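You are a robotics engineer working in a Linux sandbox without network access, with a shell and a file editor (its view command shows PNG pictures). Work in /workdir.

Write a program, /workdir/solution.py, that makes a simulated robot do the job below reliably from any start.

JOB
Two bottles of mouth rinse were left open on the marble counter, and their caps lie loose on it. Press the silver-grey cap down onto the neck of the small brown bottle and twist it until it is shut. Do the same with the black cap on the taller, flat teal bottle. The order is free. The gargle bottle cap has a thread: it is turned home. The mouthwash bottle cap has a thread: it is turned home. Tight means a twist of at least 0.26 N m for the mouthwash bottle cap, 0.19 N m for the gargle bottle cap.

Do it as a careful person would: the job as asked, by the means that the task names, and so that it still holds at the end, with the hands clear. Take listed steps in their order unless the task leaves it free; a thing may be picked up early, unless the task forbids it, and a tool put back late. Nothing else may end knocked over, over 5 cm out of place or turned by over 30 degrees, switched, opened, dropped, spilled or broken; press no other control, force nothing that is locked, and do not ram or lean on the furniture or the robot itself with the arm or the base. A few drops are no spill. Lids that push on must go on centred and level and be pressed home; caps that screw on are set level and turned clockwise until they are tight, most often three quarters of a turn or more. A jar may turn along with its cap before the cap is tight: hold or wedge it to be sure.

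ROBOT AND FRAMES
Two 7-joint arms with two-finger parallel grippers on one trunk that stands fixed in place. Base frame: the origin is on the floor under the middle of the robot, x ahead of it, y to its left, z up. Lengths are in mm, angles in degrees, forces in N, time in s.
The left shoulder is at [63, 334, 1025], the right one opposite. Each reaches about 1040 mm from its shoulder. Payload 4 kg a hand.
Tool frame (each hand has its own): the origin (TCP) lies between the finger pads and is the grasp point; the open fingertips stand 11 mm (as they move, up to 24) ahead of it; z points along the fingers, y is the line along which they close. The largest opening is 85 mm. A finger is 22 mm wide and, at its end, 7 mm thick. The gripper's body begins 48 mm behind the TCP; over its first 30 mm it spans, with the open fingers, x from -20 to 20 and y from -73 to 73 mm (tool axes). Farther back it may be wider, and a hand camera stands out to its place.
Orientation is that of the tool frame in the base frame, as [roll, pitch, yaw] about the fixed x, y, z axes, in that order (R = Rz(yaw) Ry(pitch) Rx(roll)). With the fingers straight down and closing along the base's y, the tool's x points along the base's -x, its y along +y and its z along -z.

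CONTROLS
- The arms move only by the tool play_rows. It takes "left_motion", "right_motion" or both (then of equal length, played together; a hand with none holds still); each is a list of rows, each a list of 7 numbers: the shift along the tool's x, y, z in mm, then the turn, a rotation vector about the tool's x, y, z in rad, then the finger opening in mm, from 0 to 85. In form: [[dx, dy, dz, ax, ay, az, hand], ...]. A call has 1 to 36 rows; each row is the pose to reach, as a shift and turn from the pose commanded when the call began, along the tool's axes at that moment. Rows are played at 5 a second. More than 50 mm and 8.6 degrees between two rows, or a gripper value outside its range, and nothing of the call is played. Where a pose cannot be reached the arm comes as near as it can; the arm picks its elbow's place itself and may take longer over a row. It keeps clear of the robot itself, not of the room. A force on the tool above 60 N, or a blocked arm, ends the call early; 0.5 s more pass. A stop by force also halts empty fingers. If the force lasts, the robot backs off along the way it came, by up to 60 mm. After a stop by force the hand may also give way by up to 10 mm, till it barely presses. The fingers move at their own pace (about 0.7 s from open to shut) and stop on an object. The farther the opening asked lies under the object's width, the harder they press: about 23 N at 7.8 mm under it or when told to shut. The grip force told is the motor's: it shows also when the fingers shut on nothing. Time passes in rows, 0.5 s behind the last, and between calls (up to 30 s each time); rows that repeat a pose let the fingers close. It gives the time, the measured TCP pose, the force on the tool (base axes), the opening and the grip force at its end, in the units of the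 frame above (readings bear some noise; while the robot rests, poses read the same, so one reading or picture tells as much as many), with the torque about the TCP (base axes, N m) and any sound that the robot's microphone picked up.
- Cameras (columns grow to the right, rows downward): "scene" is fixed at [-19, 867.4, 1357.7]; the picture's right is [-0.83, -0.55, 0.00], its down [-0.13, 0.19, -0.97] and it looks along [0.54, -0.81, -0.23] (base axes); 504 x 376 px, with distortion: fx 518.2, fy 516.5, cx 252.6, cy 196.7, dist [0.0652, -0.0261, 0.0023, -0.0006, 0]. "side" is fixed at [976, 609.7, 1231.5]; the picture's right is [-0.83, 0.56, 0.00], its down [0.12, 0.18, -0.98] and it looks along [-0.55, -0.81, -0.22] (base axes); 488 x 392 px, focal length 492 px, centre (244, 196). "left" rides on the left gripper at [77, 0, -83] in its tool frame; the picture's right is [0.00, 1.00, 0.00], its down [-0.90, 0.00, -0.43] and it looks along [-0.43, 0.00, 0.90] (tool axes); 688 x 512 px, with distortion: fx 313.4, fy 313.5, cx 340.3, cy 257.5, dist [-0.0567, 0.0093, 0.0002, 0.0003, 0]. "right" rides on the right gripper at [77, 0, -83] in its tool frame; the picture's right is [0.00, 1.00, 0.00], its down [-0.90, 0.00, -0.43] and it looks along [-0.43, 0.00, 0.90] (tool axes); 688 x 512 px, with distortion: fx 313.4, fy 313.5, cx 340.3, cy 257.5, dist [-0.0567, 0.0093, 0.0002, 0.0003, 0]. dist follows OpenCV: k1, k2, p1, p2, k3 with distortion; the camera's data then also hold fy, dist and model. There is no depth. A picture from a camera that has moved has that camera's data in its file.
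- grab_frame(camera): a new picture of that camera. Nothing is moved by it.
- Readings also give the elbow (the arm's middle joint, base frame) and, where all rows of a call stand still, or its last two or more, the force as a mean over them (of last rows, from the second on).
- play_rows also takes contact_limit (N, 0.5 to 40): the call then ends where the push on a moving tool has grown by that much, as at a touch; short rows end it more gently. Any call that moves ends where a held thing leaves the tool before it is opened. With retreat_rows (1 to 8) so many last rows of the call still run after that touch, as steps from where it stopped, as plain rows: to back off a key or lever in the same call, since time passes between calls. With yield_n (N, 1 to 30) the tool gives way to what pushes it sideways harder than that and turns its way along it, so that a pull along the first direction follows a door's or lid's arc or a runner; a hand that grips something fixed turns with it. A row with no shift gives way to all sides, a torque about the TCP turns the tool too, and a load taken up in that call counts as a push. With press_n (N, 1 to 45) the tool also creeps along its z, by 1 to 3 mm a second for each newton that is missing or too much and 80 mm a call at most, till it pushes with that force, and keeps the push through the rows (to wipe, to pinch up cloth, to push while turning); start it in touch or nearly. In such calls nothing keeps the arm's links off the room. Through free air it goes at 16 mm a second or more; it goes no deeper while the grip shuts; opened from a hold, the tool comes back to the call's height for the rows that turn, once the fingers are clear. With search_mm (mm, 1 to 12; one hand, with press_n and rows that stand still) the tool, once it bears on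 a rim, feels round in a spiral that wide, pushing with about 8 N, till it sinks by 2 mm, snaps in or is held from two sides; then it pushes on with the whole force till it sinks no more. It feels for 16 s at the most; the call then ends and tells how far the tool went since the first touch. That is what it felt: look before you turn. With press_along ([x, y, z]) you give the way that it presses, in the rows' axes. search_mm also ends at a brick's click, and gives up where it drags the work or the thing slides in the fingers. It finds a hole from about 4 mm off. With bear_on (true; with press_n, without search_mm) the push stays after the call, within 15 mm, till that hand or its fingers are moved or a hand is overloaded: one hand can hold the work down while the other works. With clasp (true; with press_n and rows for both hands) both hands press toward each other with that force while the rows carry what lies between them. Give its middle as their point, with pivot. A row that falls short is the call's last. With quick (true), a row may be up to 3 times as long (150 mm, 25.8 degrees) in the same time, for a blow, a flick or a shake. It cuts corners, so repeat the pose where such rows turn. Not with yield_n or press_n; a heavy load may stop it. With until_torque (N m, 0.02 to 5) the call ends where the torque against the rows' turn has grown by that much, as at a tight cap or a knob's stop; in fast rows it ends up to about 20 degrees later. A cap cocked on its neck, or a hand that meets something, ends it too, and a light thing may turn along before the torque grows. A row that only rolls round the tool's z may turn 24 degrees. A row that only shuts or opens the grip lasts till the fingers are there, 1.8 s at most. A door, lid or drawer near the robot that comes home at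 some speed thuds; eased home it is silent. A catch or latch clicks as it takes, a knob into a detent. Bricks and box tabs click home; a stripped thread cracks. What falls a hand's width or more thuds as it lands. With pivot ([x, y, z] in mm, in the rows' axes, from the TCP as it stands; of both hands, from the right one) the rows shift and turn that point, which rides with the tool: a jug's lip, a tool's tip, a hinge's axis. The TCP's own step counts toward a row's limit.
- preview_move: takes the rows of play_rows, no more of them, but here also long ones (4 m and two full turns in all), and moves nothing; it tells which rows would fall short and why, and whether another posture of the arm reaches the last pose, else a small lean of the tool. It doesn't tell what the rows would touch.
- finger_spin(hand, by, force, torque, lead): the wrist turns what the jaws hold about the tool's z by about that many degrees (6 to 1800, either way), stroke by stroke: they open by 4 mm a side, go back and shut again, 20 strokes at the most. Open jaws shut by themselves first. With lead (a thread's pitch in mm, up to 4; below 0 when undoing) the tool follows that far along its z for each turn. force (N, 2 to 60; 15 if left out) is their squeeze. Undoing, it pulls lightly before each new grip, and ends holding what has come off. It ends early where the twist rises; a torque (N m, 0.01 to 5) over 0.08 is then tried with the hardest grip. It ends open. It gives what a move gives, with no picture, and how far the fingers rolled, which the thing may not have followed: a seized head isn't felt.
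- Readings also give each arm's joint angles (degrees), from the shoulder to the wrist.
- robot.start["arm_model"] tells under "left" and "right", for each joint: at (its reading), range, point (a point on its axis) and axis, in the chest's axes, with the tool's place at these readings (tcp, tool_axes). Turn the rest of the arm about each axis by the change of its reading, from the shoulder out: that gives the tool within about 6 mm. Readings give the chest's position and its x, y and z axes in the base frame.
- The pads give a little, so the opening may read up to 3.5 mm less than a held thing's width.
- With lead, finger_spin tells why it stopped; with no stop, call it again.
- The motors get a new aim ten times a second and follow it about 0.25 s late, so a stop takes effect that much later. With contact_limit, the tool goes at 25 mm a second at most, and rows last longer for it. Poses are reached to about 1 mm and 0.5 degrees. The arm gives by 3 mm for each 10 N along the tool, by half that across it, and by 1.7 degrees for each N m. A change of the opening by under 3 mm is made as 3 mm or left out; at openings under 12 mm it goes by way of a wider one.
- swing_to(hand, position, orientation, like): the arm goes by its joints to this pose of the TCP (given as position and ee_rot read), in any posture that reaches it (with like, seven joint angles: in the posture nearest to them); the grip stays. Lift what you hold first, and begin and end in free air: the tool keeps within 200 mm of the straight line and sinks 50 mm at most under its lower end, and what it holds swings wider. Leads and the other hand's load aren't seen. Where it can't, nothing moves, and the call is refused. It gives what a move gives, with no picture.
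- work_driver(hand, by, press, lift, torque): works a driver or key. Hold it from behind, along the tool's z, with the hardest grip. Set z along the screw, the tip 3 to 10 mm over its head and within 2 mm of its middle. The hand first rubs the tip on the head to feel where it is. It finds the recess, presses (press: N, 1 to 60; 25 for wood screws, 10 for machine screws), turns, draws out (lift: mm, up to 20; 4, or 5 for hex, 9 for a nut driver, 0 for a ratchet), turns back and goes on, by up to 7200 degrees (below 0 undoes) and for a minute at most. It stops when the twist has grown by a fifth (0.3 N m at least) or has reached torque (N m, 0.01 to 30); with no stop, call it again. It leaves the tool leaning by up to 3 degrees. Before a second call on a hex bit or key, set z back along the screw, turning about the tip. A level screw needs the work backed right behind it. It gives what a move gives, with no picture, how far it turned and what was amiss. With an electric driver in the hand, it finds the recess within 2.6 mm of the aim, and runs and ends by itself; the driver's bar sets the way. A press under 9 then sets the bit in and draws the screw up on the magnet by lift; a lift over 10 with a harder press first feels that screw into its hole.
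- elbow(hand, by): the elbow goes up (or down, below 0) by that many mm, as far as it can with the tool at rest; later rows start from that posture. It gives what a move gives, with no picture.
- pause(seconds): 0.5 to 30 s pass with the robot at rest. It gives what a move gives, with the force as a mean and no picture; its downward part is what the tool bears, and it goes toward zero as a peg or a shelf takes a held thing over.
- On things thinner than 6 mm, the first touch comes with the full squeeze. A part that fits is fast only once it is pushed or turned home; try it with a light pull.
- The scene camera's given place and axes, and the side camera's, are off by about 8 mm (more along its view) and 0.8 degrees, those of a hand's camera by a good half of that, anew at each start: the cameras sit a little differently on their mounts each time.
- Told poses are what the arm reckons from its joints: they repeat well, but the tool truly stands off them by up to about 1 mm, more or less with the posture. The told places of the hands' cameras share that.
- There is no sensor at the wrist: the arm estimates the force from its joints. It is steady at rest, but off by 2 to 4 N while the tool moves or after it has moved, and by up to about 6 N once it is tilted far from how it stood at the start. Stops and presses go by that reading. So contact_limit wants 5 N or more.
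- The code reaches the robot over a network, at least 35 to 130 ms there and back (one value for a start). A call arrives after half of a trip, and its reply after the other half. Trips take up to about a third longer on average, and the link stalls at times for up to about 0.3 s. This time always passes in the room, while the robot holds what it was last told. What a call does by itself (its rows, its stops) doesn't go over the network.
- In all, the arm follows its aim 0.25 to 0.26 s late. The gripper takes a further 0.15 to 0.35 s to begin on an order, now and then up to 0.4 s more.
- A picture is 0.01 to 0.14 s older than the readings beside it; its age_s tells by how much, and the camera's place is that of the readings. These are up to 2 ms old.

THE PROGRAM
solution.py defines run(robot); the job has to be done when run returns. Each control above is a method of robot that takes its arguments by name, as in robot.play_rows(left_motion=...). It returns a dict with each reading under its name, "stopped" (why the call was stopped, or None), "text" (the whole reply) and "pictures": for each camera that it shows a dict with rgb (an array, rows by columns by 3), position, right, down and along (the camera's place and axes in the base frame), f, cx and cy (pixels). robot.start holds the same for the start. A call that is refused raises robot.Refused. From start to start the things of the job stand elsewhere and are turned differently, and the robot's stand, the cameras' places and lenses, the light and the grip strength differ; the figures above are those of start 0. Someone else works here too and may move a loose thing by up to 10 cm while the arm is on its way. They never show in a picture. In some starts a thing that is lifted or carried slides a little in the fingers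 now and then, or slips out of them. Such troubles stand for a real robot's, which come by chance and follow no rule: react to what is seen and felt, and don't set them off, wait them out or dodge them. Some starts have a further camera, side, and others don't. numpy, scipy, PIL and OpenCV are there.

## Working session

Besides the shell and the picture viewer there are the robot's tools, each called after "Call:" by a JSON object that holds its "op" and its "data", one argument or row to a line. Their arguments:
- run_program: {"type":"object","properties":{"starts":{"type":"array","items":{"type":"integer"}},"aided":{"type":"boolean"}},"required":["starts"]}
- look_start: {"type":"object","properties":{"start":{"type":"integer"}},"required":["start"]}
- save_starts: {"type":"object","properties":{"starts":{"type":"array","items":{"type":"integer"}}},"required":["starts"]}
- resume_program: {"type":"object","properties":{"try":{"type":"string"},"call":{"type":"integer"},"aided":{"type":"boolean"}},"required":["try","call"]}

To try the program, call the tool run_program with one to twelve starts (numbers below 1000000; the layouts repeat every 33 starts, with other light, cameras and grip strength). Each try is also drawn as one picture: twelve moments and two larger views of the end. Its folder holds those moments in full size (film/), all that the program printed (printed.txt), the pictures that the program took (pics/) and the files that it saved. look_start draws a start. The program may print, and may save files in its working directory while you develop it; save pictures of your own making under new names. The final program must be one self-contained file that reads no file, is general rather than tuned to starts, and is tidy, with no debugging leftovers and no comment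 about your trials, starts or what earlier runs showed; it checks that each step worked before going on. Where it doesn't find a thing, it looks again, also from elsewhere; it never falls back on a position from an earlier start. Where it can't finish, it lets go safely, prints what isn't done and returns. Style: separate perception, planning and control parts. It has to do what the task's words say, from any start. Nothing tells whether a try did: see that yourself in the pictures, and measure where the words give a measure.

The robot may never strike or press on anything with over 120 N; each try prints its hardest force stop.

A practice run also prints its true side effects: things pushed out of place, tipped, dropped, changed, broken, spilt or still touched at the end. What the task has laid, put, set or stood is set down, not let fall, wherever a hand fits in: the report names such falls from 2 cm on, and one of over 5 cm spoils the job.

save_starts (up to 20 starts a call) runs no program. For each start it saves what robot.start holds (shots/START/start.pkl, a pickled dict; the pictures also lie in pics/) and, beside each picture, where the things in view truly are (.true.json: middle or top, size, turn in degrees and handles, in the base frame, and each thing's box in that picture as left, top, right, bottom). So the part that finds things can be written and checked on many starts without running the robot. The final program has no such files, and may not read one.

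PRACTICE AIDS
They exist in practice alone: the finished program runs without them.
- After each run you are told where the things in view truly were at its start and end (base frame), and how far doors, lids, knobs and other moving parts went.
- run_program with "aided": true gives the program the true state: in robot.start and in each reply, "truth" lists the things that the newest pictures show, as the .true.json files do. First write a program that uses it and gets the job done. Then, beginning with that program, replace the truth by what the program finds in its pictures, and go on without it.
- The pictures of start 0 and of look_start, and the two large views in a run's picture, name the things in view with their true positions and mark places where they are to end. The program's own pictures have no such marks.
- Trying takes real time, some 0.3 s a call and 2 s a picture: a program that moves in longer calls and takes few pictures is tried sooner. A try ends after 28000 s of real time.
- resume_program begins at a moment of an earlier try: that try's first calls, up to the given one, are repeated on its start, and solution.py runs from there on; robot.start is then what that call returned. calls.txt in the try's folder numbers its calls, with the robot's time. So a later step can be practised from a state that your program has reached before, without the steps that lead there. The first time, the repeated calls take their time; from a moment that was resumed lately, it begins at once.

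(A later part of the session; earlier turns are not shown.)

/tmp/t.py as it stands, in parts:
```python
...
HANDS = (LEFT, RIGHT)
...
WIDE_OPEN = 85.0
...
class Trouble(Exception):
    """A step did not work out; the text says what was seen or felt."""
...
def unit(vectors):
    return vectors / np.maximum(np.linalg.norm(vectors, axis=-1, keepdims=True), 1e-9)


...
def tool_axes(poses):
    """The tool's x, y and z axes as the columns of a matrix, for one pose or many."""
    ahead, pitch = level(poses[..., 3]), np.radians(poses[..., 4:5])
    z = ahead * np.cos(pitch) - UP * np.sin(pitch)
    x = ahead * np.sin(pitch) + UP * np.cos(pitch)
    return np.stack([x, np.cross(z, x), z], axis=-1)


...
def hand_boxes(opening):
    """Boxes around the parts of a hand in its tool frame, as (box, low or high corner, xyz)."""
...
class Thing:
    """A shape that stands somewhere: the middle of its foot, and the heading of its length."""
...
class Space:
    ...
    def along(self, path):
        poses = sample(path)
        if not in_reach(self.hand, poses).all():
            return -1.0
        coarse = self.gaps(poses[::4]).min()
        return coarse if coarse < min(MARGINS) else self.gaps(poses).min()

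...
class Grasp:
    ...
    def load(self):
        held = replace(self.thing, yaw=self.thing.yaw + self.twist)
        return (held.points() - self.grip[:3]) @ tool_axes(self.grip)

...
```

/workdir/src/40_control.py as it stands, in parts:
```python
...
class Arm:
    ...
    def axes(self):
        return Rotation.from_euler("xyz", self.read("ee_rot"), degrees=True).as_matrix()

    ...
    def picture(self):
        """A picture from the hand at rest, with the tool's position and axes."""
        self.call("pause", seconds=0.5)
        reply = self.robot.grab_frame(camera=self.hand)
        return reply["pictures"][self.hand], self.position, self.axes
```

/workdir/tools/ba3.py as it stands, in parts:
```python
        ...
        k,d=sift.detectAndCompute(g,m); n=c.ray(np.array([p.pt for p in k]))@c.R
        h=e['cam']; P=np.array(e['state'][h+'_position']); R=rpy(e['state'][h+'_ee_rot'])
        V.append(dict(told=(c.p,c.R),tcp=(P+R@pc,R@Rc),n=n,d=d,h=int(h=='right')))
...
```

View /workdir/view/a.png

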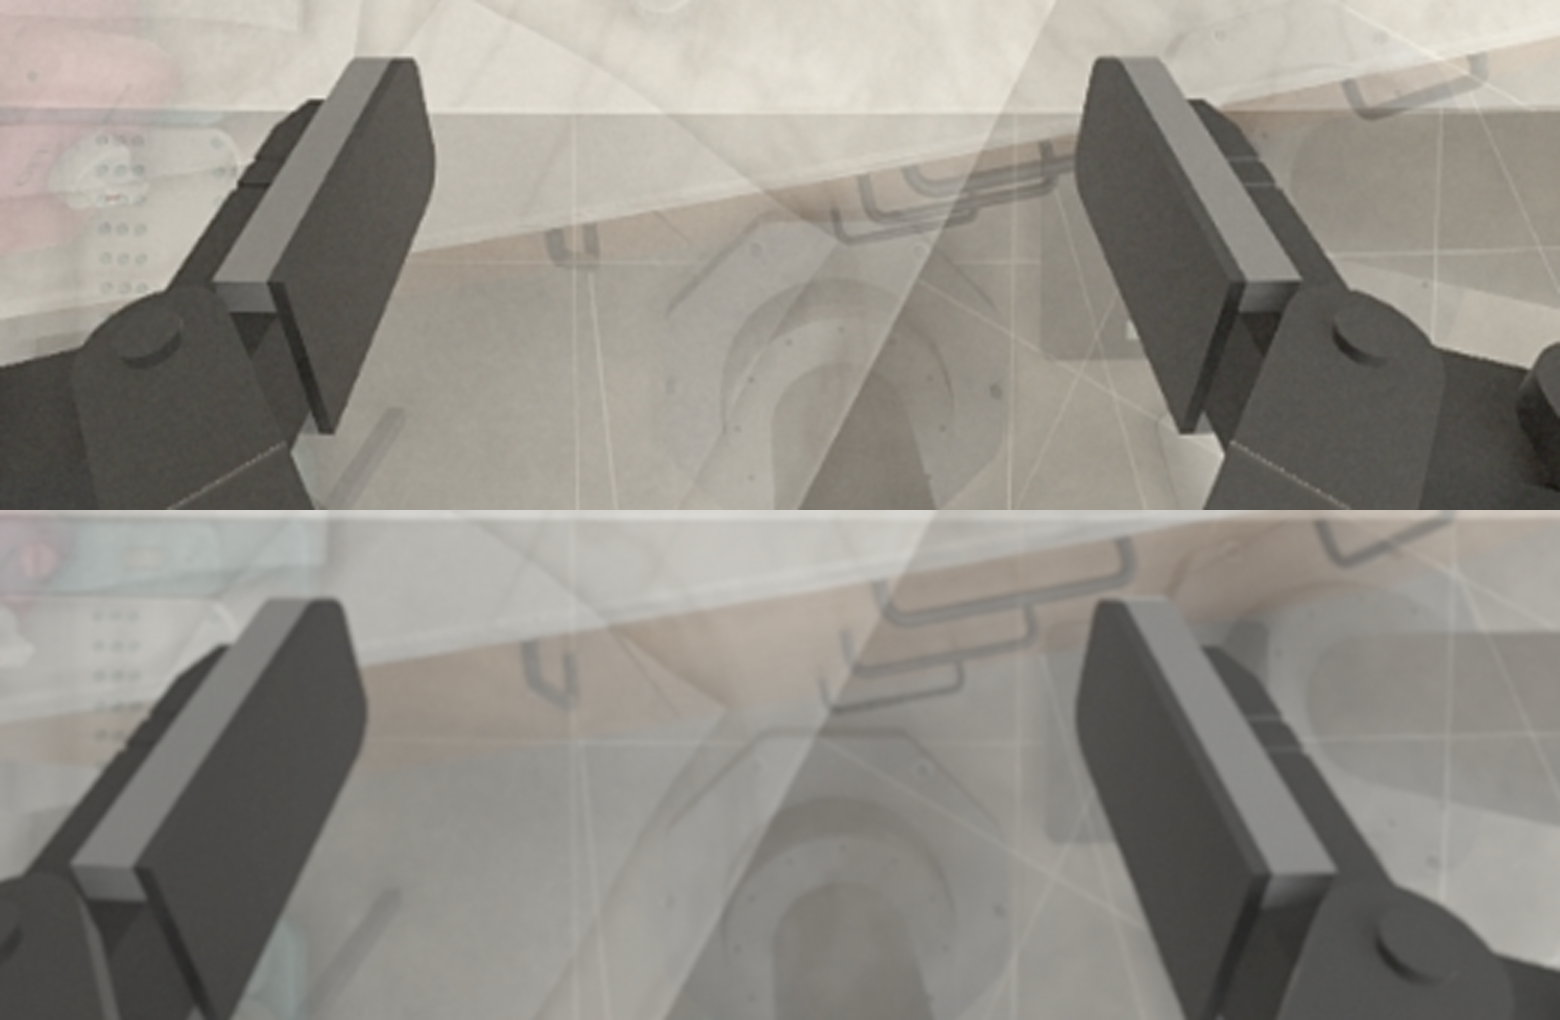

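```bash
cd /workdir && cat > src/20_perception.py <<'E'

# ======================================================================================
# Perception: the hand cameras' true mounts, the counter, the things and the clutter
# ======================================================================================


def blur(image, sigma):
    return cv2.GaussianBlur(image, (0, 0), sigma)


def lookup(image, pixels):
    """The image's values at pixels, which may have any leading shape."""
    flat = np.ascontiguousarray(pixels, dtype=np.float32).reshape(-1, 2)
    padded = np.vstack([flat, np.zeros((-len(flat) % 1024, 2), np.float32)]).reshape(-1, 1024, 2)
    values = cv2.remap(image, padded, None, cv2.INTER_LINEAR, borderMode=cv2.BORDER_CONSTANT)
    return values.reshape(-1, *image.shape[2:])[:len(flat)].reshape(*pixels.shape[:-1], *image.shape[2:])


def ramp(values, zero, one):
    return np.clip((values - zero) / (one - zero), 0, 1)


def grid_of(*ticks):
    return np.stack(np.meshgrid(*ticks, indexing="ij"), axis=-1)


class Camera:
    """A lens at a place; the columns of `axes` are the picture's right, down and along."""

    def __init__(self, picture, position, axes):
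        self.position, self.axes = position, axes
        self.focal = np.array([picture["f"], picture.get("fy", picture["f"])], dtype=float)
        self.centre = np.array([picture["cx"], picture["cy"]], dtype=float)
        self.distortion = np.array(picture.get("dist", np.zeros(5)), dtype=float)

    def flatten(self, points):
        """Points on the plane one unit ahead of the lens, kept within a wide cone."""
        local = (points - self.position) @ self.axes
        return np.clip(local[..., :2] / np.maximum(local[..., 2:], 1e-3), -2.5, 2.5)

    def project(self, points):
        flat = self.flatten(points)
        x, y = flat[..., 0], flat[..., 1]
        k1, k2, p1, p2, k3 = self.distortion
        r2 = np.minimum(x * x + y * y, 2.6)
        radial = 1 + r2 * (k1 + r2 * (k2 + r2 * k3))
        bent = np.stack([x * radial + 2 * p1 * x * y + p2 * (r2 + 2 * x * x),
                         y * radial + 2 * p2 * x * y + p1 * (r2 + 2 * y * y)], axis=-1)
        return bent * self.focal + self.centre

    def bearings(self, pixels):
        """Unit rays through pixels, in the camera's axes."""
        flat = ((pixels - self.centre) / self.focal).reshape(-1, 1, 2)
        flat = cv2.undistortPoints(flat, np.eye(3), self.distortion).reshape(-1, 2)
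        return unit(np.column_stack([flat, np.ones(len(flat))]))


class View:
    """A picture from a hand, with the tool's place and the fingers' opening at that time."""

    def __init__(self, hand, picture, position, axes, opening):
        self.hand, self.picture, self.opening = hand, picture, opening
        self.tool_position, self.tool_axes = position, axes
        self.rgb = np.asarray(picture["rgb"], dtype=np.float32)
        told = Rotation.from_matrix(np.column_stack([picture[key] for key in ("right", "down", "along")]))
        self.told_mount = axes.T @ (np.asarray(picture["position"]) - position), axes.T @ told.as_matrix()
        self.mount(*self.told_mount)

    def mount(self, position, axes):
        """Places the camera by its mount, given in the tool frame."""
        self.camera = Camera(self.picture, self.tool_position + self.tool_axes @ position, self.tool_axes @ axes)
        self.open_sight = np.ones(self.rgb.shape[:2], np.float32)
        for low, high in hand_boxes(round(min(self.opening, WIDE_OPEN)))[:7]:
            corners = grid_of(*np.linspace(low, high, 5).T) @ self.tool_axes.T + self.tool_position
            self.cover(self.open_sight, corners, 3)

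    def cover(self, mask, points, border):
        """Clears a mask where a convex thing shows, with a border in pixels."""
        points = points.reshape(-1, 3)
        points = points[(points - self.camera.position) @ self.camera.axes[:, 2] > 5]
        if len(points):
            hull = cv2.convexHull(np.round(self.camera.project(points)).astype(np.int32))
            cv2.fillConvexPoly(mask, hull, 0)
            cv2.polylines(mask, [hull], True, 0, 2 * border + 1)

    def sees(self, points):
        return lookup(self.open_sight, self.camera.project(points)) > 0.99

    def balance(self, white):
        """Sets up brightness and tint relative to the counter's colour, and the edge slopes."""
        logs = np.log((blur(self.rgb, 0.8) + 8) / (white + 8))
        self.bright = np.exp(logs.mean(axis=2))
        self.red, self.blue = logs[..., 0] - logs[..., 1], logs[..., 2] - logs[..., 1]
        self.shades = np.dstack([self.bright, 1.5 * self.bright * self.red, 1.5 * self.bright * self.blue])
        self._slopes = {}

    def slopes(self, sigma):
        if sigma not in self._slopes:
            smooth = blur(self.shades, sigma)
            self._slopes[sigma] = [cv2.Sobel(smooth, cv2.CV_32F, *order, scale=np.hypot(sigma, 1.0) / 8)
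                                   for order in ((1, 0), (0, 1))]
        return self._slopes[sigma]

    def steps(self, points, normals, sigma):
        """How sharply the colour changes across an outline, at each of its points."""
        pixels = self.camera.project(points)
        across, down = (lookup(slope, pixels) for slope in self.slopes(sigma))
        return np.linalg.norm(across * normals[:, :1] + down * normals[:, 1:], axis=-1)


# ---- calibration ----

def pad_edges():
    """Points on the edges of the open finger pads (tool frame), and the ways to their dark sides."""
    lines = [((-11, 42.5, -20), (-11, 42.5, 5), (1, 0, 0), 12),
             ((-6, 42.5, 11), (6, 42.5, 11), (0, 0, -1), 6),
             ((11, 43.8, -23), (11, 43.8, 4), (0, -1, 0), 12),
             ((10.3, 43.4, 9.6), (10.3, 47.5, 9.6), (0, 0, -1), 6)]
    points, alongs, darks = (np.vstack(part) for part in zip(*[
        (np.linspace(a, b, count), np.tile(np.subtract(b, a), (count, 1)), np.tile(dark, (count, 1)))
        for a, b, dark, count in lines]))
    return [np.vstack([part, part * (1, -1, 1)]) for part in (points, alongs, darks)]


def find_pad_edges(views):
    """Where one hand's pictures show the pads' edges: tool points, pixels and edge normals."""
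    view = views[0]
    camera = Camera(view.picture, *view.told_mount)
    grey = np.mean([v.rgb.mean(axis=2) for v in views], axis=0)
    points, alongs, darks = pad_edges()
    tangents = unit(camera.project(points + 0.05 * alongs) - camera.project(points))
    normals = tangents[:, ::-1] * (1, -1)
    normals *= np.sign(((camera.project(points) - camera.project(points + darks)) * normals).sum(axis=1))[:, None]

    def rise(image, pixels, reach):
        return lookup(image, pixels + reach * normals) - lookup(image, pixels - reach * normals)

    shift = np.zeros(3)
    for span, sigma in ((18.0, 3.0), (3.0, 1.2), (0.7, 0.7)):
        shifts = shift + grid_of(*[np.linspace(-span, span, 19)] * 3).reshape(-1, 3) @ camera.axes.T
        rises = rise(blur(np.log(grey + 8), sigma), camera.project(points + shifts[:, None]), sigma)
        shift = shifts[np.minimum(rises, 0.6).sum(axis=1).argmax()]
    offsets = np.linspace(-2.5, 2.5, 51)[:, None, None]
    pixels = camera.project(points + shift) + offsets * normals
    best = rise(blur(grey, 0.7), pixels, 0.7).argmax(axis=0)
    return points, pixels[best, np.arange(len(points))], normals


def match_features(views):
    """Pairs of rays to the same spot, as (first view, second view, rays in the one, in the other)."""
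    sift, found = cv2.SIFT_create(2000, contrastThreshold=0.012), []
    for view in views:
        grey = cv2.createCLAHE(2.0, (4, 4)).apply(blur(view.rgb.mean(axis=2), 0.7).astype(np.uint8))
        keys, marks = sift.detectAndCompute(grey, cv2.erode(view.open_sight, np.ones((41, 41))).astype(np.uint8))
        found.append((view.camera.bearings(np.array([key.pt for key in keys])), marks))
    pairs = []
    for a, b in itertools.combinations(range(len(views)), 2):
        matches = [(best.queryIdx, best.trainIdx)
                   for best, second in cv2.BFMatcher().knnMatch(found[a][1], found[b][1], 2)
                   if best.distance < 0.8 * second.distance]
        if matches:
            first, second = np.transpose(matches)
            pairs.append((views[a], views[b], found[a][0][first], found[b][0][second]))
    return pairs


def ray_misses(a, b, rays_a, rays_b):
    """By how many pixels pairs of rays from two cameras fail to meet."""
    rays_a, rays_b, base = rays_a @ a.axes.T, rays_b @ b.axes.T, unit(b.position - a.position)
    spread_ = np.hypot(*(np.linalg.norm(np.cross(base, rays), axis=1) for rays in (rays_a, rays_b)))
    return a.focal[0] * (np.cross(rays_a, rays_b) @ base) / spread_


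def calibrate(views):
    """The cameras' true mounts, from the finger pads and from spots that several pictures share,
    and the points in the room that these spots are."""
    by_hand = {hand: [view for view in views if view.hand == hand] for hand in HANDS}
    pads = {hand: find_pad_edges(by_hand[hand]) for hand in HANDS}
    pairs = []
    for a, b, rays_a, rays_b in match_features(views):
        near = np.abs(ray_misses(a.camera, b.camera, rays_a, rays_b)) < 14
        pairs.append((a, b, rays_a[near], rays_b[near]))

    def mounts_of(errors):
        return {hand: (by_hand[hand][0].told_mount[0] + error[:3],
                       by_hand[hand][0].told_mount[1] @ Rotation.from_rotvec(error[3:], degrees=True).as_matrix())
                for hand, error in zip(HANDS, errors.reshape(2, 6))}

    def misses(errors):
        mounts = mounts_of(errors)
        cameras = {view: Camera(view.picture, view.tool_position + view.tool_axes @ mounts[view.hand][0],
                                view.tool_axes @ mounts[view.hand][1]) for view in views}
        parts = [ray_misses(cameras[a], cameras[b], *rays) for a, b, *rays in pairs]
        for hand, (points, pixels, normals) in pads.items():
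            shown = Camera(by_hand[hand][0].picture, *mounts[hand]).project(points)
            parts.append(np.tile(((shown - pixels) * normals).sum(axis=1), 2))
        return np.concatenate([*parts, errors * np.tile([0.03] * 3 + [0.4] * 3, 2)])

    errors = np.zeros(12)
    for scale in (10.0, 2.0, 0.5):
        errors = optimize.least_squares(misses, errors, loss="cauchy", f_scale=scale).x
    mounts = mounts_of(errors)
    for view in views:
        view.mount(*mounts[view.hand])
    spots = []
    for a, b, rays_a, rays_b in pairs:
        met = np.abs(ray_misses(a.camera, b.camera, rays_a, rays_b)) < 1
        rays_a, rays_b = rays_a[met] @ a.camera.axes.T, rays_b[met] @ b.camera.axes.T
        normal = np.cross(rays_a, rays_b)
        depths = (np.cross(b.camera.position - a.camera.position, rays_b) * normal).sum(1) / (normal ** 2).sum(1)
        spots.append((a.camera.position + depths[:, None] * rays_a)[np.linalg.norm(normal, axis=1) > 0.25])
    return mounts, np.vstack(spots)


# ---- the counter ----

def find_counter(views, spots):
    """The height of the counter's top and the x of its front edge."""
    heights = spots[(spots[:, 2] > 600) & (spots[:, 2] < 1050), 2]
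    if len(heights) < 40:
        raise Trouble("the counter doesn't show")
    top = heights[(np.abs(heights[:, None] - heights) < 2.5).sum(axis=1).argmax()]
    top = np.median(heights[np.abs(heights - top) < 4])
    xs = np.arange(380.0, 720.0, 2.0)
    plane = grid_of(xs, np.arange(-300.0, 301.0, 10.0), [top])[:, :, 0]
    rises = np.zeros(len(xs))
    for view in views:
        grey = blur(np.log(view.rgb.mean(axis=2) + 8), 1.0)
        ahead, behind = (plane + (side, 0, 0) for side in (4, -4))
        rise = lookup(grey, view.camera.project(ahead)) - lookup(grey, view.camera.project(behind))
        rises += (np.clip(rise, -0.3, 0.3) * view.sees(ahead) * view.sees(behind)).sum(axis=1)
    return float(top), float(xs[ndimage.gaussian_filter1d(rises, 1.5).argmax()])


def counter_colour(views, top, edge):
    plane = grid_of(edge + np.arange(15.0, 300.0, 8.0), np.arange(-280.0, 281.0, 8.0), [top]).reshape(-1, 3)
    return np.median(np.vstack([lookup(view.rgb, view.camera.project(plane[view.sees(plane)]))
                                for view in views]), axis=0)

E
cat > tools/off.py <<'E'
# offline helpers, appended after the sources
import pickle,sys,time,glob,os
np.set_printoptions(precision=2,suppress=True,linewidth=200)
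def shots(run):
    out=[]; f=open(f'/workdir/runs/{run}/shots.pkls','rb')
    while True:
        try: out.append(pickle.load(f))
        except Exception: return out
def mkview(e):
    p=dict(e['pic']); h=e['cam']; st=e['state']
    if 'png' in p: p['rgb']=cv2.imdecode(p.pop('png'),1)
    v=View(h,p,np.array(st[h+'_position']),Rotation.from_euler('xyz',st[h+'_ee_rot'],degrees=True).as_matrix(),st[h+'_gripper_width']); v.e=e
    return v
def TR(es):
    T={}
    for e in (es if isinstance(es,list) else [es]):
        for t in e['truth'] or []: T[t['name']]=t
    return T
def tthing(T,shape):
    t=T[shape.name]; return Thing(shape,np.array([*t['centre'][:2],t['foot_top_z'][0]]),t['yaw'])
def surveys(S):
    out=[];cur=[]
    for e in S:
        if e['tag'].endswith('survey') or e['tag']=='s': cur.append(e)
        if len(cur)==6: out.append(cur); cur=[]
    return out
def load_run(run):
    return pickle.load(open(f'/workdir/runs/{run}/shots.pkl','rb')) if run.startswith('010') else shots(run)
RUNS=['010_start2','010_start5','010_start16','010_start18','011_start1']+[f'012_start{s}' for s in (0,3,4,6,7,8,9)]
def sheet(imgs, cols, path, scale=1.0):
    h=max(i.shape[0] for i in imgs); w=max(i.shape[1] for i in imgs)
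    S=np.zeros(((len(imgs)+cols-1)//cols*h,cols*w,3),np.uint8)
    for k,i in enumerate(imgs):
        r,c=divmod(k,cols); i=np.clip(i,0,255).astype(np.uint8)
        S[r*h:r*h+i.shape[0],c*w:c*w+i.shape[1]]=i[...,None] if i.ndim==2 else i[...,::-1]
    if scale!=1: S=cv2.resize(S,None,fx=scale,fy=scale,interpolation=cv2.INTER_AREA if scale<1 else cv2.INTER_CUBIC)
    cv2.imwrite(path,S)
E
cat > tools/p.sh <<'E'
#!/bin/bash
cd /workdir; t=$1; shift; cat src/10*.py src/20*.py src/30*.py tools/off.py tools/$t.py > /tmp/p_$t.py; OMP_NUM_THREADS=1 OPENBLAS_NUM_THREADS=1 python3 /tmp/p_$t.py "$@"
E
chmod +x tools/p.sh
cat > tools/c1.py <<'E'
C={}
for run in RUNS:
    SS=surveys(load_run(run))
    for k,S in enumerate(SS[:2]):
        t=time.time(); V=[mkview(e) for e in S]; m,spots=calibrate(V); top,edge=find_counter(V,spots)
        res=[]
        for h in HANDS:
            vs=[v for v in V if v.hand==h]; P,px,n=find_pad_edges(vs); r=((Camera(vs[0].picture,*m[h]).project(P)-px)*n).sum(1).reshape(2,-1).mean(0)
            res+= [r[:12].mean(),r[12:18].mean(),r[18:30].mean(),r[30:].mean()]
        W={h:counter_colour([v for v in V if v.hand==h],top,edge) for h in HANDS}
        print(run,*[np.r_[m[h][0],np.degrees(Rotation.from_matrix(m[h][1]).as_euler('xyz'))].round(1) for h in HANDS],f"top {top:.1f} edge {edge}",np.round(res,1),f"{time.time()-t:.0f}s")
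        if k==0: C[run]=(m,top,edge,W)
pickle.dump(C,open('/tmp/cal.pkl','wb'))
E
tools/p.sh c1 | sed 's/  */ /g'
```

```text
010_start2 [ 73.9 -0.2 -79.4 -25.3 0.6 89.4] [ 79.8 1.9 -79.1 -25.3 -0.2 90. ] top 848.9 edge 522.0 [-0. -1.3 -0.1 0.3 -0. -1. -0.2 0.7] 4s
010_start5 [ 73.8 5.8 -72.9 -25.8 -0.3 90.8] [ 78.8 -1.7 -87.9 -25.6 0.1 90.3] top 848.7 edge 618.0 [ 0. -0.7 -0.1 2. -0.1 -0.9 -0.1 1. ] 4s
010_start16 [ 78.4 -1.9 -78.5 -25.3 0.3 90. ] [ 79.5 1.4 -86.9 -24.7 0.3 90.1] top 850.4 edge 570.0 [ 0.1 -1.4 0. 0.1 0.1 -1.4 -0.1 0.2] 4s
010_start18 [ 80.7 -1.7 -87.1 -25.3 0.1 90. ] [ 79.5 3.4 -82.3 -25.5 -0.6 90.7] top 849.1 edge 570.0 [-0.1 -1.3 -0.1 0.1 -0.2 -0.9 -0.1 1.1] 4s
011_start1 [ 73.1 -4.2 -75.3 -25.3 0.4 90.1] [ 77.2 2. -78.5 -25.3 -0.1 89.4] top 850.0 edge 570.0 [ 0.1 -0.9 -0.1 0.3 -0.2 -1.7 -0.2 0.2] 4s
011_start1 [ 73.2 -4.4 -75.1 -25.4 0.4 90. ] [ 77.2 1.9 -78.7 -25.2 -0. 89.3] top 849.9 edge 570.0 [ 0.1 -1.3 -0. 0.3 -0.1 -1.3 -0.2 0.6] 4s
012_start0 [ 70.8 3.8 -76.4 -25.8 0.4 89.7] [ 70.3 -2.8 -71.2 -25.5 -0.2 89.4] top 849.3 edge 620.0 [ 0. -1.8 -0.1 0.4 0.1 -1.4 -0. 1.3] 4s
012_start3 [ 78.4 -0.5 -83.7 -25.9 0. 90. ] [ 78.3 3.4 -89.2 -25.4 0.1 89.5] top 849.9 edge 570.0 [-0.1 -1.4 -0.2 0.3 -0.2 -1.1 -0.2 0.3] 4s
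012_start3 [ 78.5 -0.3 -83.9 -25.9 -0. 90. ] [ 78.3 3.4 -89.1 -25.4 0.1 89.5] top 849.4 edge 570.0 [-0.1 -1.3 -0.2 0.2 -0.1 -1.1 -0.2 0.5] 4s
012_start4 [ 75.9 -6.8 -85.1 -25.3 0.1 90.4] [ 76.2 0.8 -78.3 -25.6 -0.1 89.8] top 849.7 edge 570.0 [ 0. -1.3 -0.1 0.4 -0.1 -1.5 -0.2 0.2] 3s
012_start4 [ 75.8 -7.1 -84.9 -25.3 0.2 90.4] [ 76.2 0.7 -78.1 -25.6 -0.1 89.7] top 849.9 edge 570.0 [ 0. -1.4 -0.1 0.2 -0.1 -1.6 -0.1 0.1] 3s
012_start6 [ 74.9 2.3 -80.4 -25.6 0. 89.7] [ 74.7 -4.3 -73.9 -25.5 -0.1 90.2] top 853.1 edge 572.0 [-0.2 -1.7 -0.2 0. -0. -1.6 -0.1 0.1] 4s
012_start6 [ 75.1 2.2 -80.4 -25.7 0. 89.6] [ 74.8 -4.4 -73.7 -25.5 -0.1 90.1] top 852.4 edge 572.0 [-0.2 -1.6 -0.1 0.1 0. -1.6 -0.1 0.1] 4s
012_start7 [ 79.1 1.2 -85.1 -25.9 0.2 90.4] [ 75.2 4.5 -82.3 -25.2 -0.4 90.2] top 851.7 edge 572.0 [-0.1 -1.1 -0.1 0.4 -0.2 -0.4 -0.3 1.7] 4s
012_start7 [ 79.2 0.9 -84.6 -25.9 0.2 90.2] [ 75.1 4.3 -81.6 -25.2 -0.4 90.1] top 852.0 edge 572.0 [-0.2 -1.6 -0.1 -0.1 -0.2 -1.3 -0.3 0.2] 3s
012_start8 [ 77.1 -1.5 -80.4 -25.4 0.5 90.3] [ 71.4 -0.9 -77.3 -25.3 -0.5 89.8] top 849.5 edge 570.0 [-0.1 -1. -0.2 0.4 0. -1.5 -0.1 0.2] 4s
012_start8 [ 77.1 -1.3 -80.4 -25.4 0.4 90.3] [ 71.4 -1. -77.5 -25.2 -0.5 89.7] top 848.7 edge 570.0 [-0. -1.4 -0.1 0.3 -0. -1.4 -0.1 0.4] 4s
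012_start9 [ 75.3 -5.2 -80.9 -26.1 0.4 89.4] [ 74.3 0. -84.6 -25.6 0. 89.4] top 848.9 edge 570.0 [-0.1 -1.5 -0.2 0.3 0. -0. -0.1 2. ] 4s
012_start9 [ 75.7 -5. -81.4 -26.2 0.3 89.4] [ 74.3 -0.1 -84.4 -25.7 0.1 89.4] top 846.8 edge 570.0 [-0.2 -1.4 -0.2 0.2 0.1 0. -0.1 2. ] 4s
```

```bash
cd /workdir && ls -la . src tools && cat src/10_models.py
```

```text
.:
total 92
drwxr-xr-x  9 agent agent  4096 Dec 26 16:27 .
drwxr-xr-x 22 root  root   4096 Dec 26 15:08 ..
drwxr-xr-x  2 agent agent  4096 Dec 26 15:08 pics
drwxr-xr-x 23 agent agent  4096 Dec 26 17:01 runs
drwxr-xr-x 22 agent agent  4096 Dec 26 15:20 shots
-rw-r--r--  1 agent agent 45654 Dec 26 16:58 solution.py
drwxr-xr-x  2 agent agent  4096 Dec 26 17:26 src
drwxr-xr-x  3 agent agent  4096 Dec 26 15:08 start0
drwxr-xr-x  2 agent agent  4096 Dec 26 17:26 tools
drwxr-xr-x  2 agent agent  4096 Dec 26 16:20 view

src:
total 64
drwxr-xr-x 2 agent agent  4096 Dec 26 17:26 .
drwxr-xr-x 9 agent agent  4096 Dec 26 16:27 ..
-rw-r--r-- 1 agent agent  8007 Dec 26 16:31 10_models.py
-rw-r--r-- 1 agent agent 12166 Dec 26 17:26 20_perception.py
-rw-r--r-- 1 agent agent 20340 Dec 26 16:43 30_planning.py
-rw-r--r-- 1 agent agent  4739 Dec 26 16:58 40_control.py
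-rw-r--r-- 1 agent agent  8173 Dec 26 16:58 50_job.py

tools:
total 100
drwxr-xr-x 2 agent agent 4096 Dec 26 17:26 .
drwxr-xr-x 9 agent agent 4096 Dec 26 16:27 ..
-rw-r--r-- 1 agent agent 1742 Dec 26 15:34 ba.py
-rw-r--r-- 1 agent agent 1910 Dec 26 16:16 ba2.py
-rw-r--r-- 1 agent agent 2195 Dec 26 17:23 ba3.py
-rw-r--r-- 1 agent agent  807 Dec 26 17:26 c1.py
-rw-r--r-- 1 agent agent 2683 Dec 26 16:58 dev.py
-rw-r--r-- 1 agent agent 1278 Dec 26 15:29 e2.py
-rw-r--r-- 1 agent agent 2136 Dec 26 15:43 e3.py
-rw-r--r-- 1 agent agent  767 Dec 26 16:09 e4.py
-rw-r--r-- 1 agent agent  707 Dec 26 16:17 e5.py
-rw-r--r-- 1 agent agent 1052 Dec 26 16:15 f1.py
-rw-r--r-- 1 agent agent 1625 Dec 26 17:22 geo.py
-rw-r--r-- 1 agent agent 1771 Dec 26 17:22 layouts.json
-rw-r--r-- 1 agent agent 2574 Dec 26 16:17 lib.py
-rwxr-xr-x 1 agent agent  401 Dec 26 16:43 mk.sh
-rw-r--r-- 1 agent agent 1765 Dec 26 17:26 off.py
-rwxr-xr-x 1 agent agent  183 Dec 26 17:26 p.sh
-rw-r--r-- 1 agent agent  473 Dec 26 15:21 sheet.py
-rw-r--r-- 1 agent agent  800 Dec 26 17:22 slide.py
-rw-r--r-- 1 agent agent 1100 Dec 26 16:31 t1.py
-rw-r--r-- 1 agent agent 1085 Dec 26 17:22 truth_eyes.py
-rw-r--r-- 1 agent agent 1149 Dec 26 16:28 tw.py
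-rw-r--r-- 1 agent agent  309 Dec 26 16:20 v1.py
-rw-r--r-- 1 agent agent  392 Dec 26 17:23 v2.py
"""Screws the loose caps onto the gargle bottle and the mouthwash bottle.

One hand takes a bottle by its body, stands it near the front of the counter, where a hand
that points down can reach it, and holds it there. The other hand fetches the cap, centres it
over the neck as the holding hand's camera sees it, presses it on and turns it tight. The
bottle then goes back to its place.

Parts: models, perception, planning, control, and the job itself. Units: mm, degrees, N, N m.
"""
import itertools
from dataclasses import dataclass, field, replace
from functools import lru_cache

import cv2
import numpy as np
from scipy import ndimage, optimize
from scipy.spatial.transform import Rotation

# ======================================================================================
# Models: the robot, the things of the job, and what is known of the counter
# ======================================================================================

LEFT, RIGHT = "left", "right"
HANDS = (LEFT, RIGHT)
OTHER = {LEFT: RIGHT, RIGHT: LEFT}
SIDE = {LEFT: 1.0, RIGHT: -1.0}
SHOULDER = {hand: np.array([63.0, 334.0 * SIDE[hand], 1025.0]) for hand in HANDS}
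UPPER_ARM, FOREARM, WRIST_TO_TCP = 421.0, 314.0, 310.0
WIDE_OPEN = 85.0
UP = np.array([0.0, 0.0, 1.0])


class Trouble(Exception):
    """A step did not work out; the text says what was seen or felt."""


def wrap(angle, period=360.0):
    return (angle + period / 2) % period - period / 2


def unit(vectors):
    return vectors / np.maximum(np.linalg.norm(vectors, axis=-1, keepdims=True), 1e-9)


def level(heading):
    """The horizontal unit vector with this heading."""
    angle = np.radians(heading)
    return np.stack([np.cos(angle), np.sin(angle), np.zeros_like(angle)], axis=-1)


def bearing(vectors):
    return np.degrees(np.arctan2(vectors[..., 1], vectors[..., 0]))


def make_pose(point, heading, pitch):
    """A tool pose: the TCP, then where the fingers point. The camera is on the upper side."""
    return np.array([*point, heading, pitch], dtype=float)


def shifted(pose, shift):
    return pose + np.array([*shift, 0.0, 0.0])


def tool_axes(poses):
    """The tool's x, y and z axes as the columns of a matrix, for one pose or many."""
    ahead, pitch = level(poses[..., 3]), np.radians(poses[..., 4:5])
    z = ahead * np.cos(pitch) - UP * np.sin(pitch)
    x = ahead * np.sin(pitch) + UP * np.cos(pitch)
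    return np.stack([x, np.cross(z, x), z], axis=-1)


@lru_cache(maxsize=None)
def hand_boxes(opening):
    """Boxes around the parts of a hand in its tool frame, as (box, low or high corner, xyz)."""
    half = opening / 2
    tip = 11 + 12.5 * np.sqrt(1 - (opening / WIDE_OPEN) ** 2)
    finger = [((-11, half, -27), (11, half + 8, tip)),
              ((-14, half, -38), (14, half + 18, -20)),
              ((-20, half - 6, -50), (20, 73, -34))]
    mirrored = [((a[0], -b[1], a[2]), (b[0], -a[1], b[2])) for a, b in finger]
    body = [((-20, -73, -95), (20, 73, -48)),
            ((-36, -38, -150), (36, 38, -95)),
            ((-57, -18, -122), (-20, 18, -85)),
            ((36, -25, -125), (97, 25, -84)),
            ((0, -45, -165), (80, 45, -141)),
            ((-44, -44, -355), (44, 44, -150))]
    return np.array(finger + mirrored + body, dtype=float)


@lru_cache(maxsize=None)
def hand_points(opening):
    """Points on the faces of the hand's boxes."""
    points = []
    for low, high in hand_boxes(opening):
        spacing = max(14.0, min(high - low) / 3)
        ticks = [np.linspace(a, b, int(np.ceil((b - a) / spacing)) + 1) for a, b in zip(low, high)]
        grid = np.stack(np.meshgrid(*ticks), axis=-1).reshape(-1, 3)
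        points.append(grid[((grid == low) | (grid == high)).any(axis=1)])
    return np.vstack(points)


@dataclass(frozen=True)
class Shape:
    """An upright thing, by its sections: (height, half length, half width) from the foot up."""
    name: str
    sections: tuple

    @property
    def height(self):
        return self.sections[-1][0]

    @property
    def width(self):
        return 2 * self.sections[0][2]

    @property
    def is_flat(self):
        return self.sections[0][1] > self.sections[0][2]

    def halves(self, heights):
        levels, lengths, widths = np.transpose(self.sections)
        return np.interp(heights, levels, lengths), np.interp(heights, levels, widths)


GARGLE = Shape("gargle bottle", (
    (0, 27, 27), (82, 27, 27), (108, 16.5, 16.5), (108.1, 13, 13), (124, 13, 13)))
MOUTHWASH = Shape("mouthwash bottle", (
    (0, 40, 21), (157, 40, 21), (190, 16.5, 16.5), (190.1, 13, 13), (206.5, 13, 13)))
GREY_CAP = Shape("gargle bottle cap", ((0, 17, 17), (20, 17, 17)))
BLACK_CAP = Shape("mouthwash bottle cap", ((0, 17, 17), (20, 17, 17)))
CAPS = (GREY_CAP, BLACK_CAP)
CAP_RADIUS, CAP_HEIGHT = 17.0, 20.0


@dataclass(frozen=True)
class Job:
    """`holds` are the ways to hold the bottle for capping, as (pitch, height of the grip, how far
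    the axis lies ahead of the TCP): all but level, or the camera is in the capping hand's way."""
    bottle: Shape
    cap: Shape
    holds: tuple
    tight: float

    @property
    def shoulder(self):
        """Height of the neck's foot, where the cap's rim ends up."""
        return self.bottle.sections[-3][0]


JOBS = (Job(GARGLE, GREY_CAP, holds=((10.0, 56.0, 6.0), (4.0, 69.0, 7.0)), tight=0.19),
        Job(MOUTHWASH, BLACK_CAP, holds=((10.0, 133.0, 9.0), (3.0, 146.0, 9.0)), tight=0.26))


@dataclass(frozen=True, eq=False)
class Thing:
    """A shape that stands somewhere: the middle of its foot, and the heading of its length."""
    shape: Shape
    foot: np.ndarray
    yaw: float = 0.0

    def envelope(self, heights):
        """Half length and half width, with room for a cap on the neck."""
        return np.maximum(self.shape.halves(heights), CAP_RADIUS)

    @property
    def top(self):
        return self.shape.height + (0.0 if self.shape in CAPS else 4.0)

    def distance(self, points):
        local = points - self.foot
        along, across = local @ level(self.yaw), local @ level(self.yaw + 90.0)
        length, width = self.envelope(local[..., 2])
        beside = np.hypot(np.maximum(np.abs(along) - (length - width), 0), across) - width
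        above = local[..., 2] - self.top
        return np.where(above > 0, np.hypot(np.maximum(beside, 0), above), beside)

    def points(self):
        """Points on the envelope."""
        heights = np.linspace(0, self.top, int(self.top / 20) + 1)[:, None, None]
        length, width = self.envelope(heights)
        turns = np.arange(15.0, 360.0, 30.0)
        ends = np.sign(np.cos(np.radians(turns)))[:, None] * level(self.yaw)
        around = level(turns + self.yaw) * width + ends * (length - width)
        return (self.foot + around + heights * UP).reshape(-1, 3)


class Clutter:
    """Whatever else stands on the counter, as heights over a grid."""
    CELL = 6.0
    LAYERS = 56

    def __init__(self, corner, heights):
        self.corner, self.heights = np.asarray(corner, dtype=float), heights
        free = (np.arange(self.LAYERS) + 0.5) * self.CELL > heights[..., None]
        free[-1] = False
        self.field = (ndimage.distance_transform_edt(free) - 0.5) * self.CELL

    def distance(self, points):
        cells = np.floor((points - self.corner) / self.CELL).astype(int)
        inside = np.clip(cells, 0, np.array(self.field.shape) - 1)
        beyond = np.linalg.norm(cells - inside, axis=-1) * self.CELL
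        return np.hypot(np.maximum(self.field[tuple(np.moveaxis(inside, -1, 0))], 0), beyond)


@dataclass(frozen=True, eq=False)
class World:
    """The counter's top and front edge, the clutter, and the things of the job by their shape."""
    top: float
    edge: float
    clutter: Clutter
    things: dict = field(default_factory=dict)

    def with_thing(self, thing):
        return replace(self, things={**self.things, thing.shape: thing})

    def without(self, shape):
        return replace(self, things={s: t for s, t in self.things.items() if s != shape})
```

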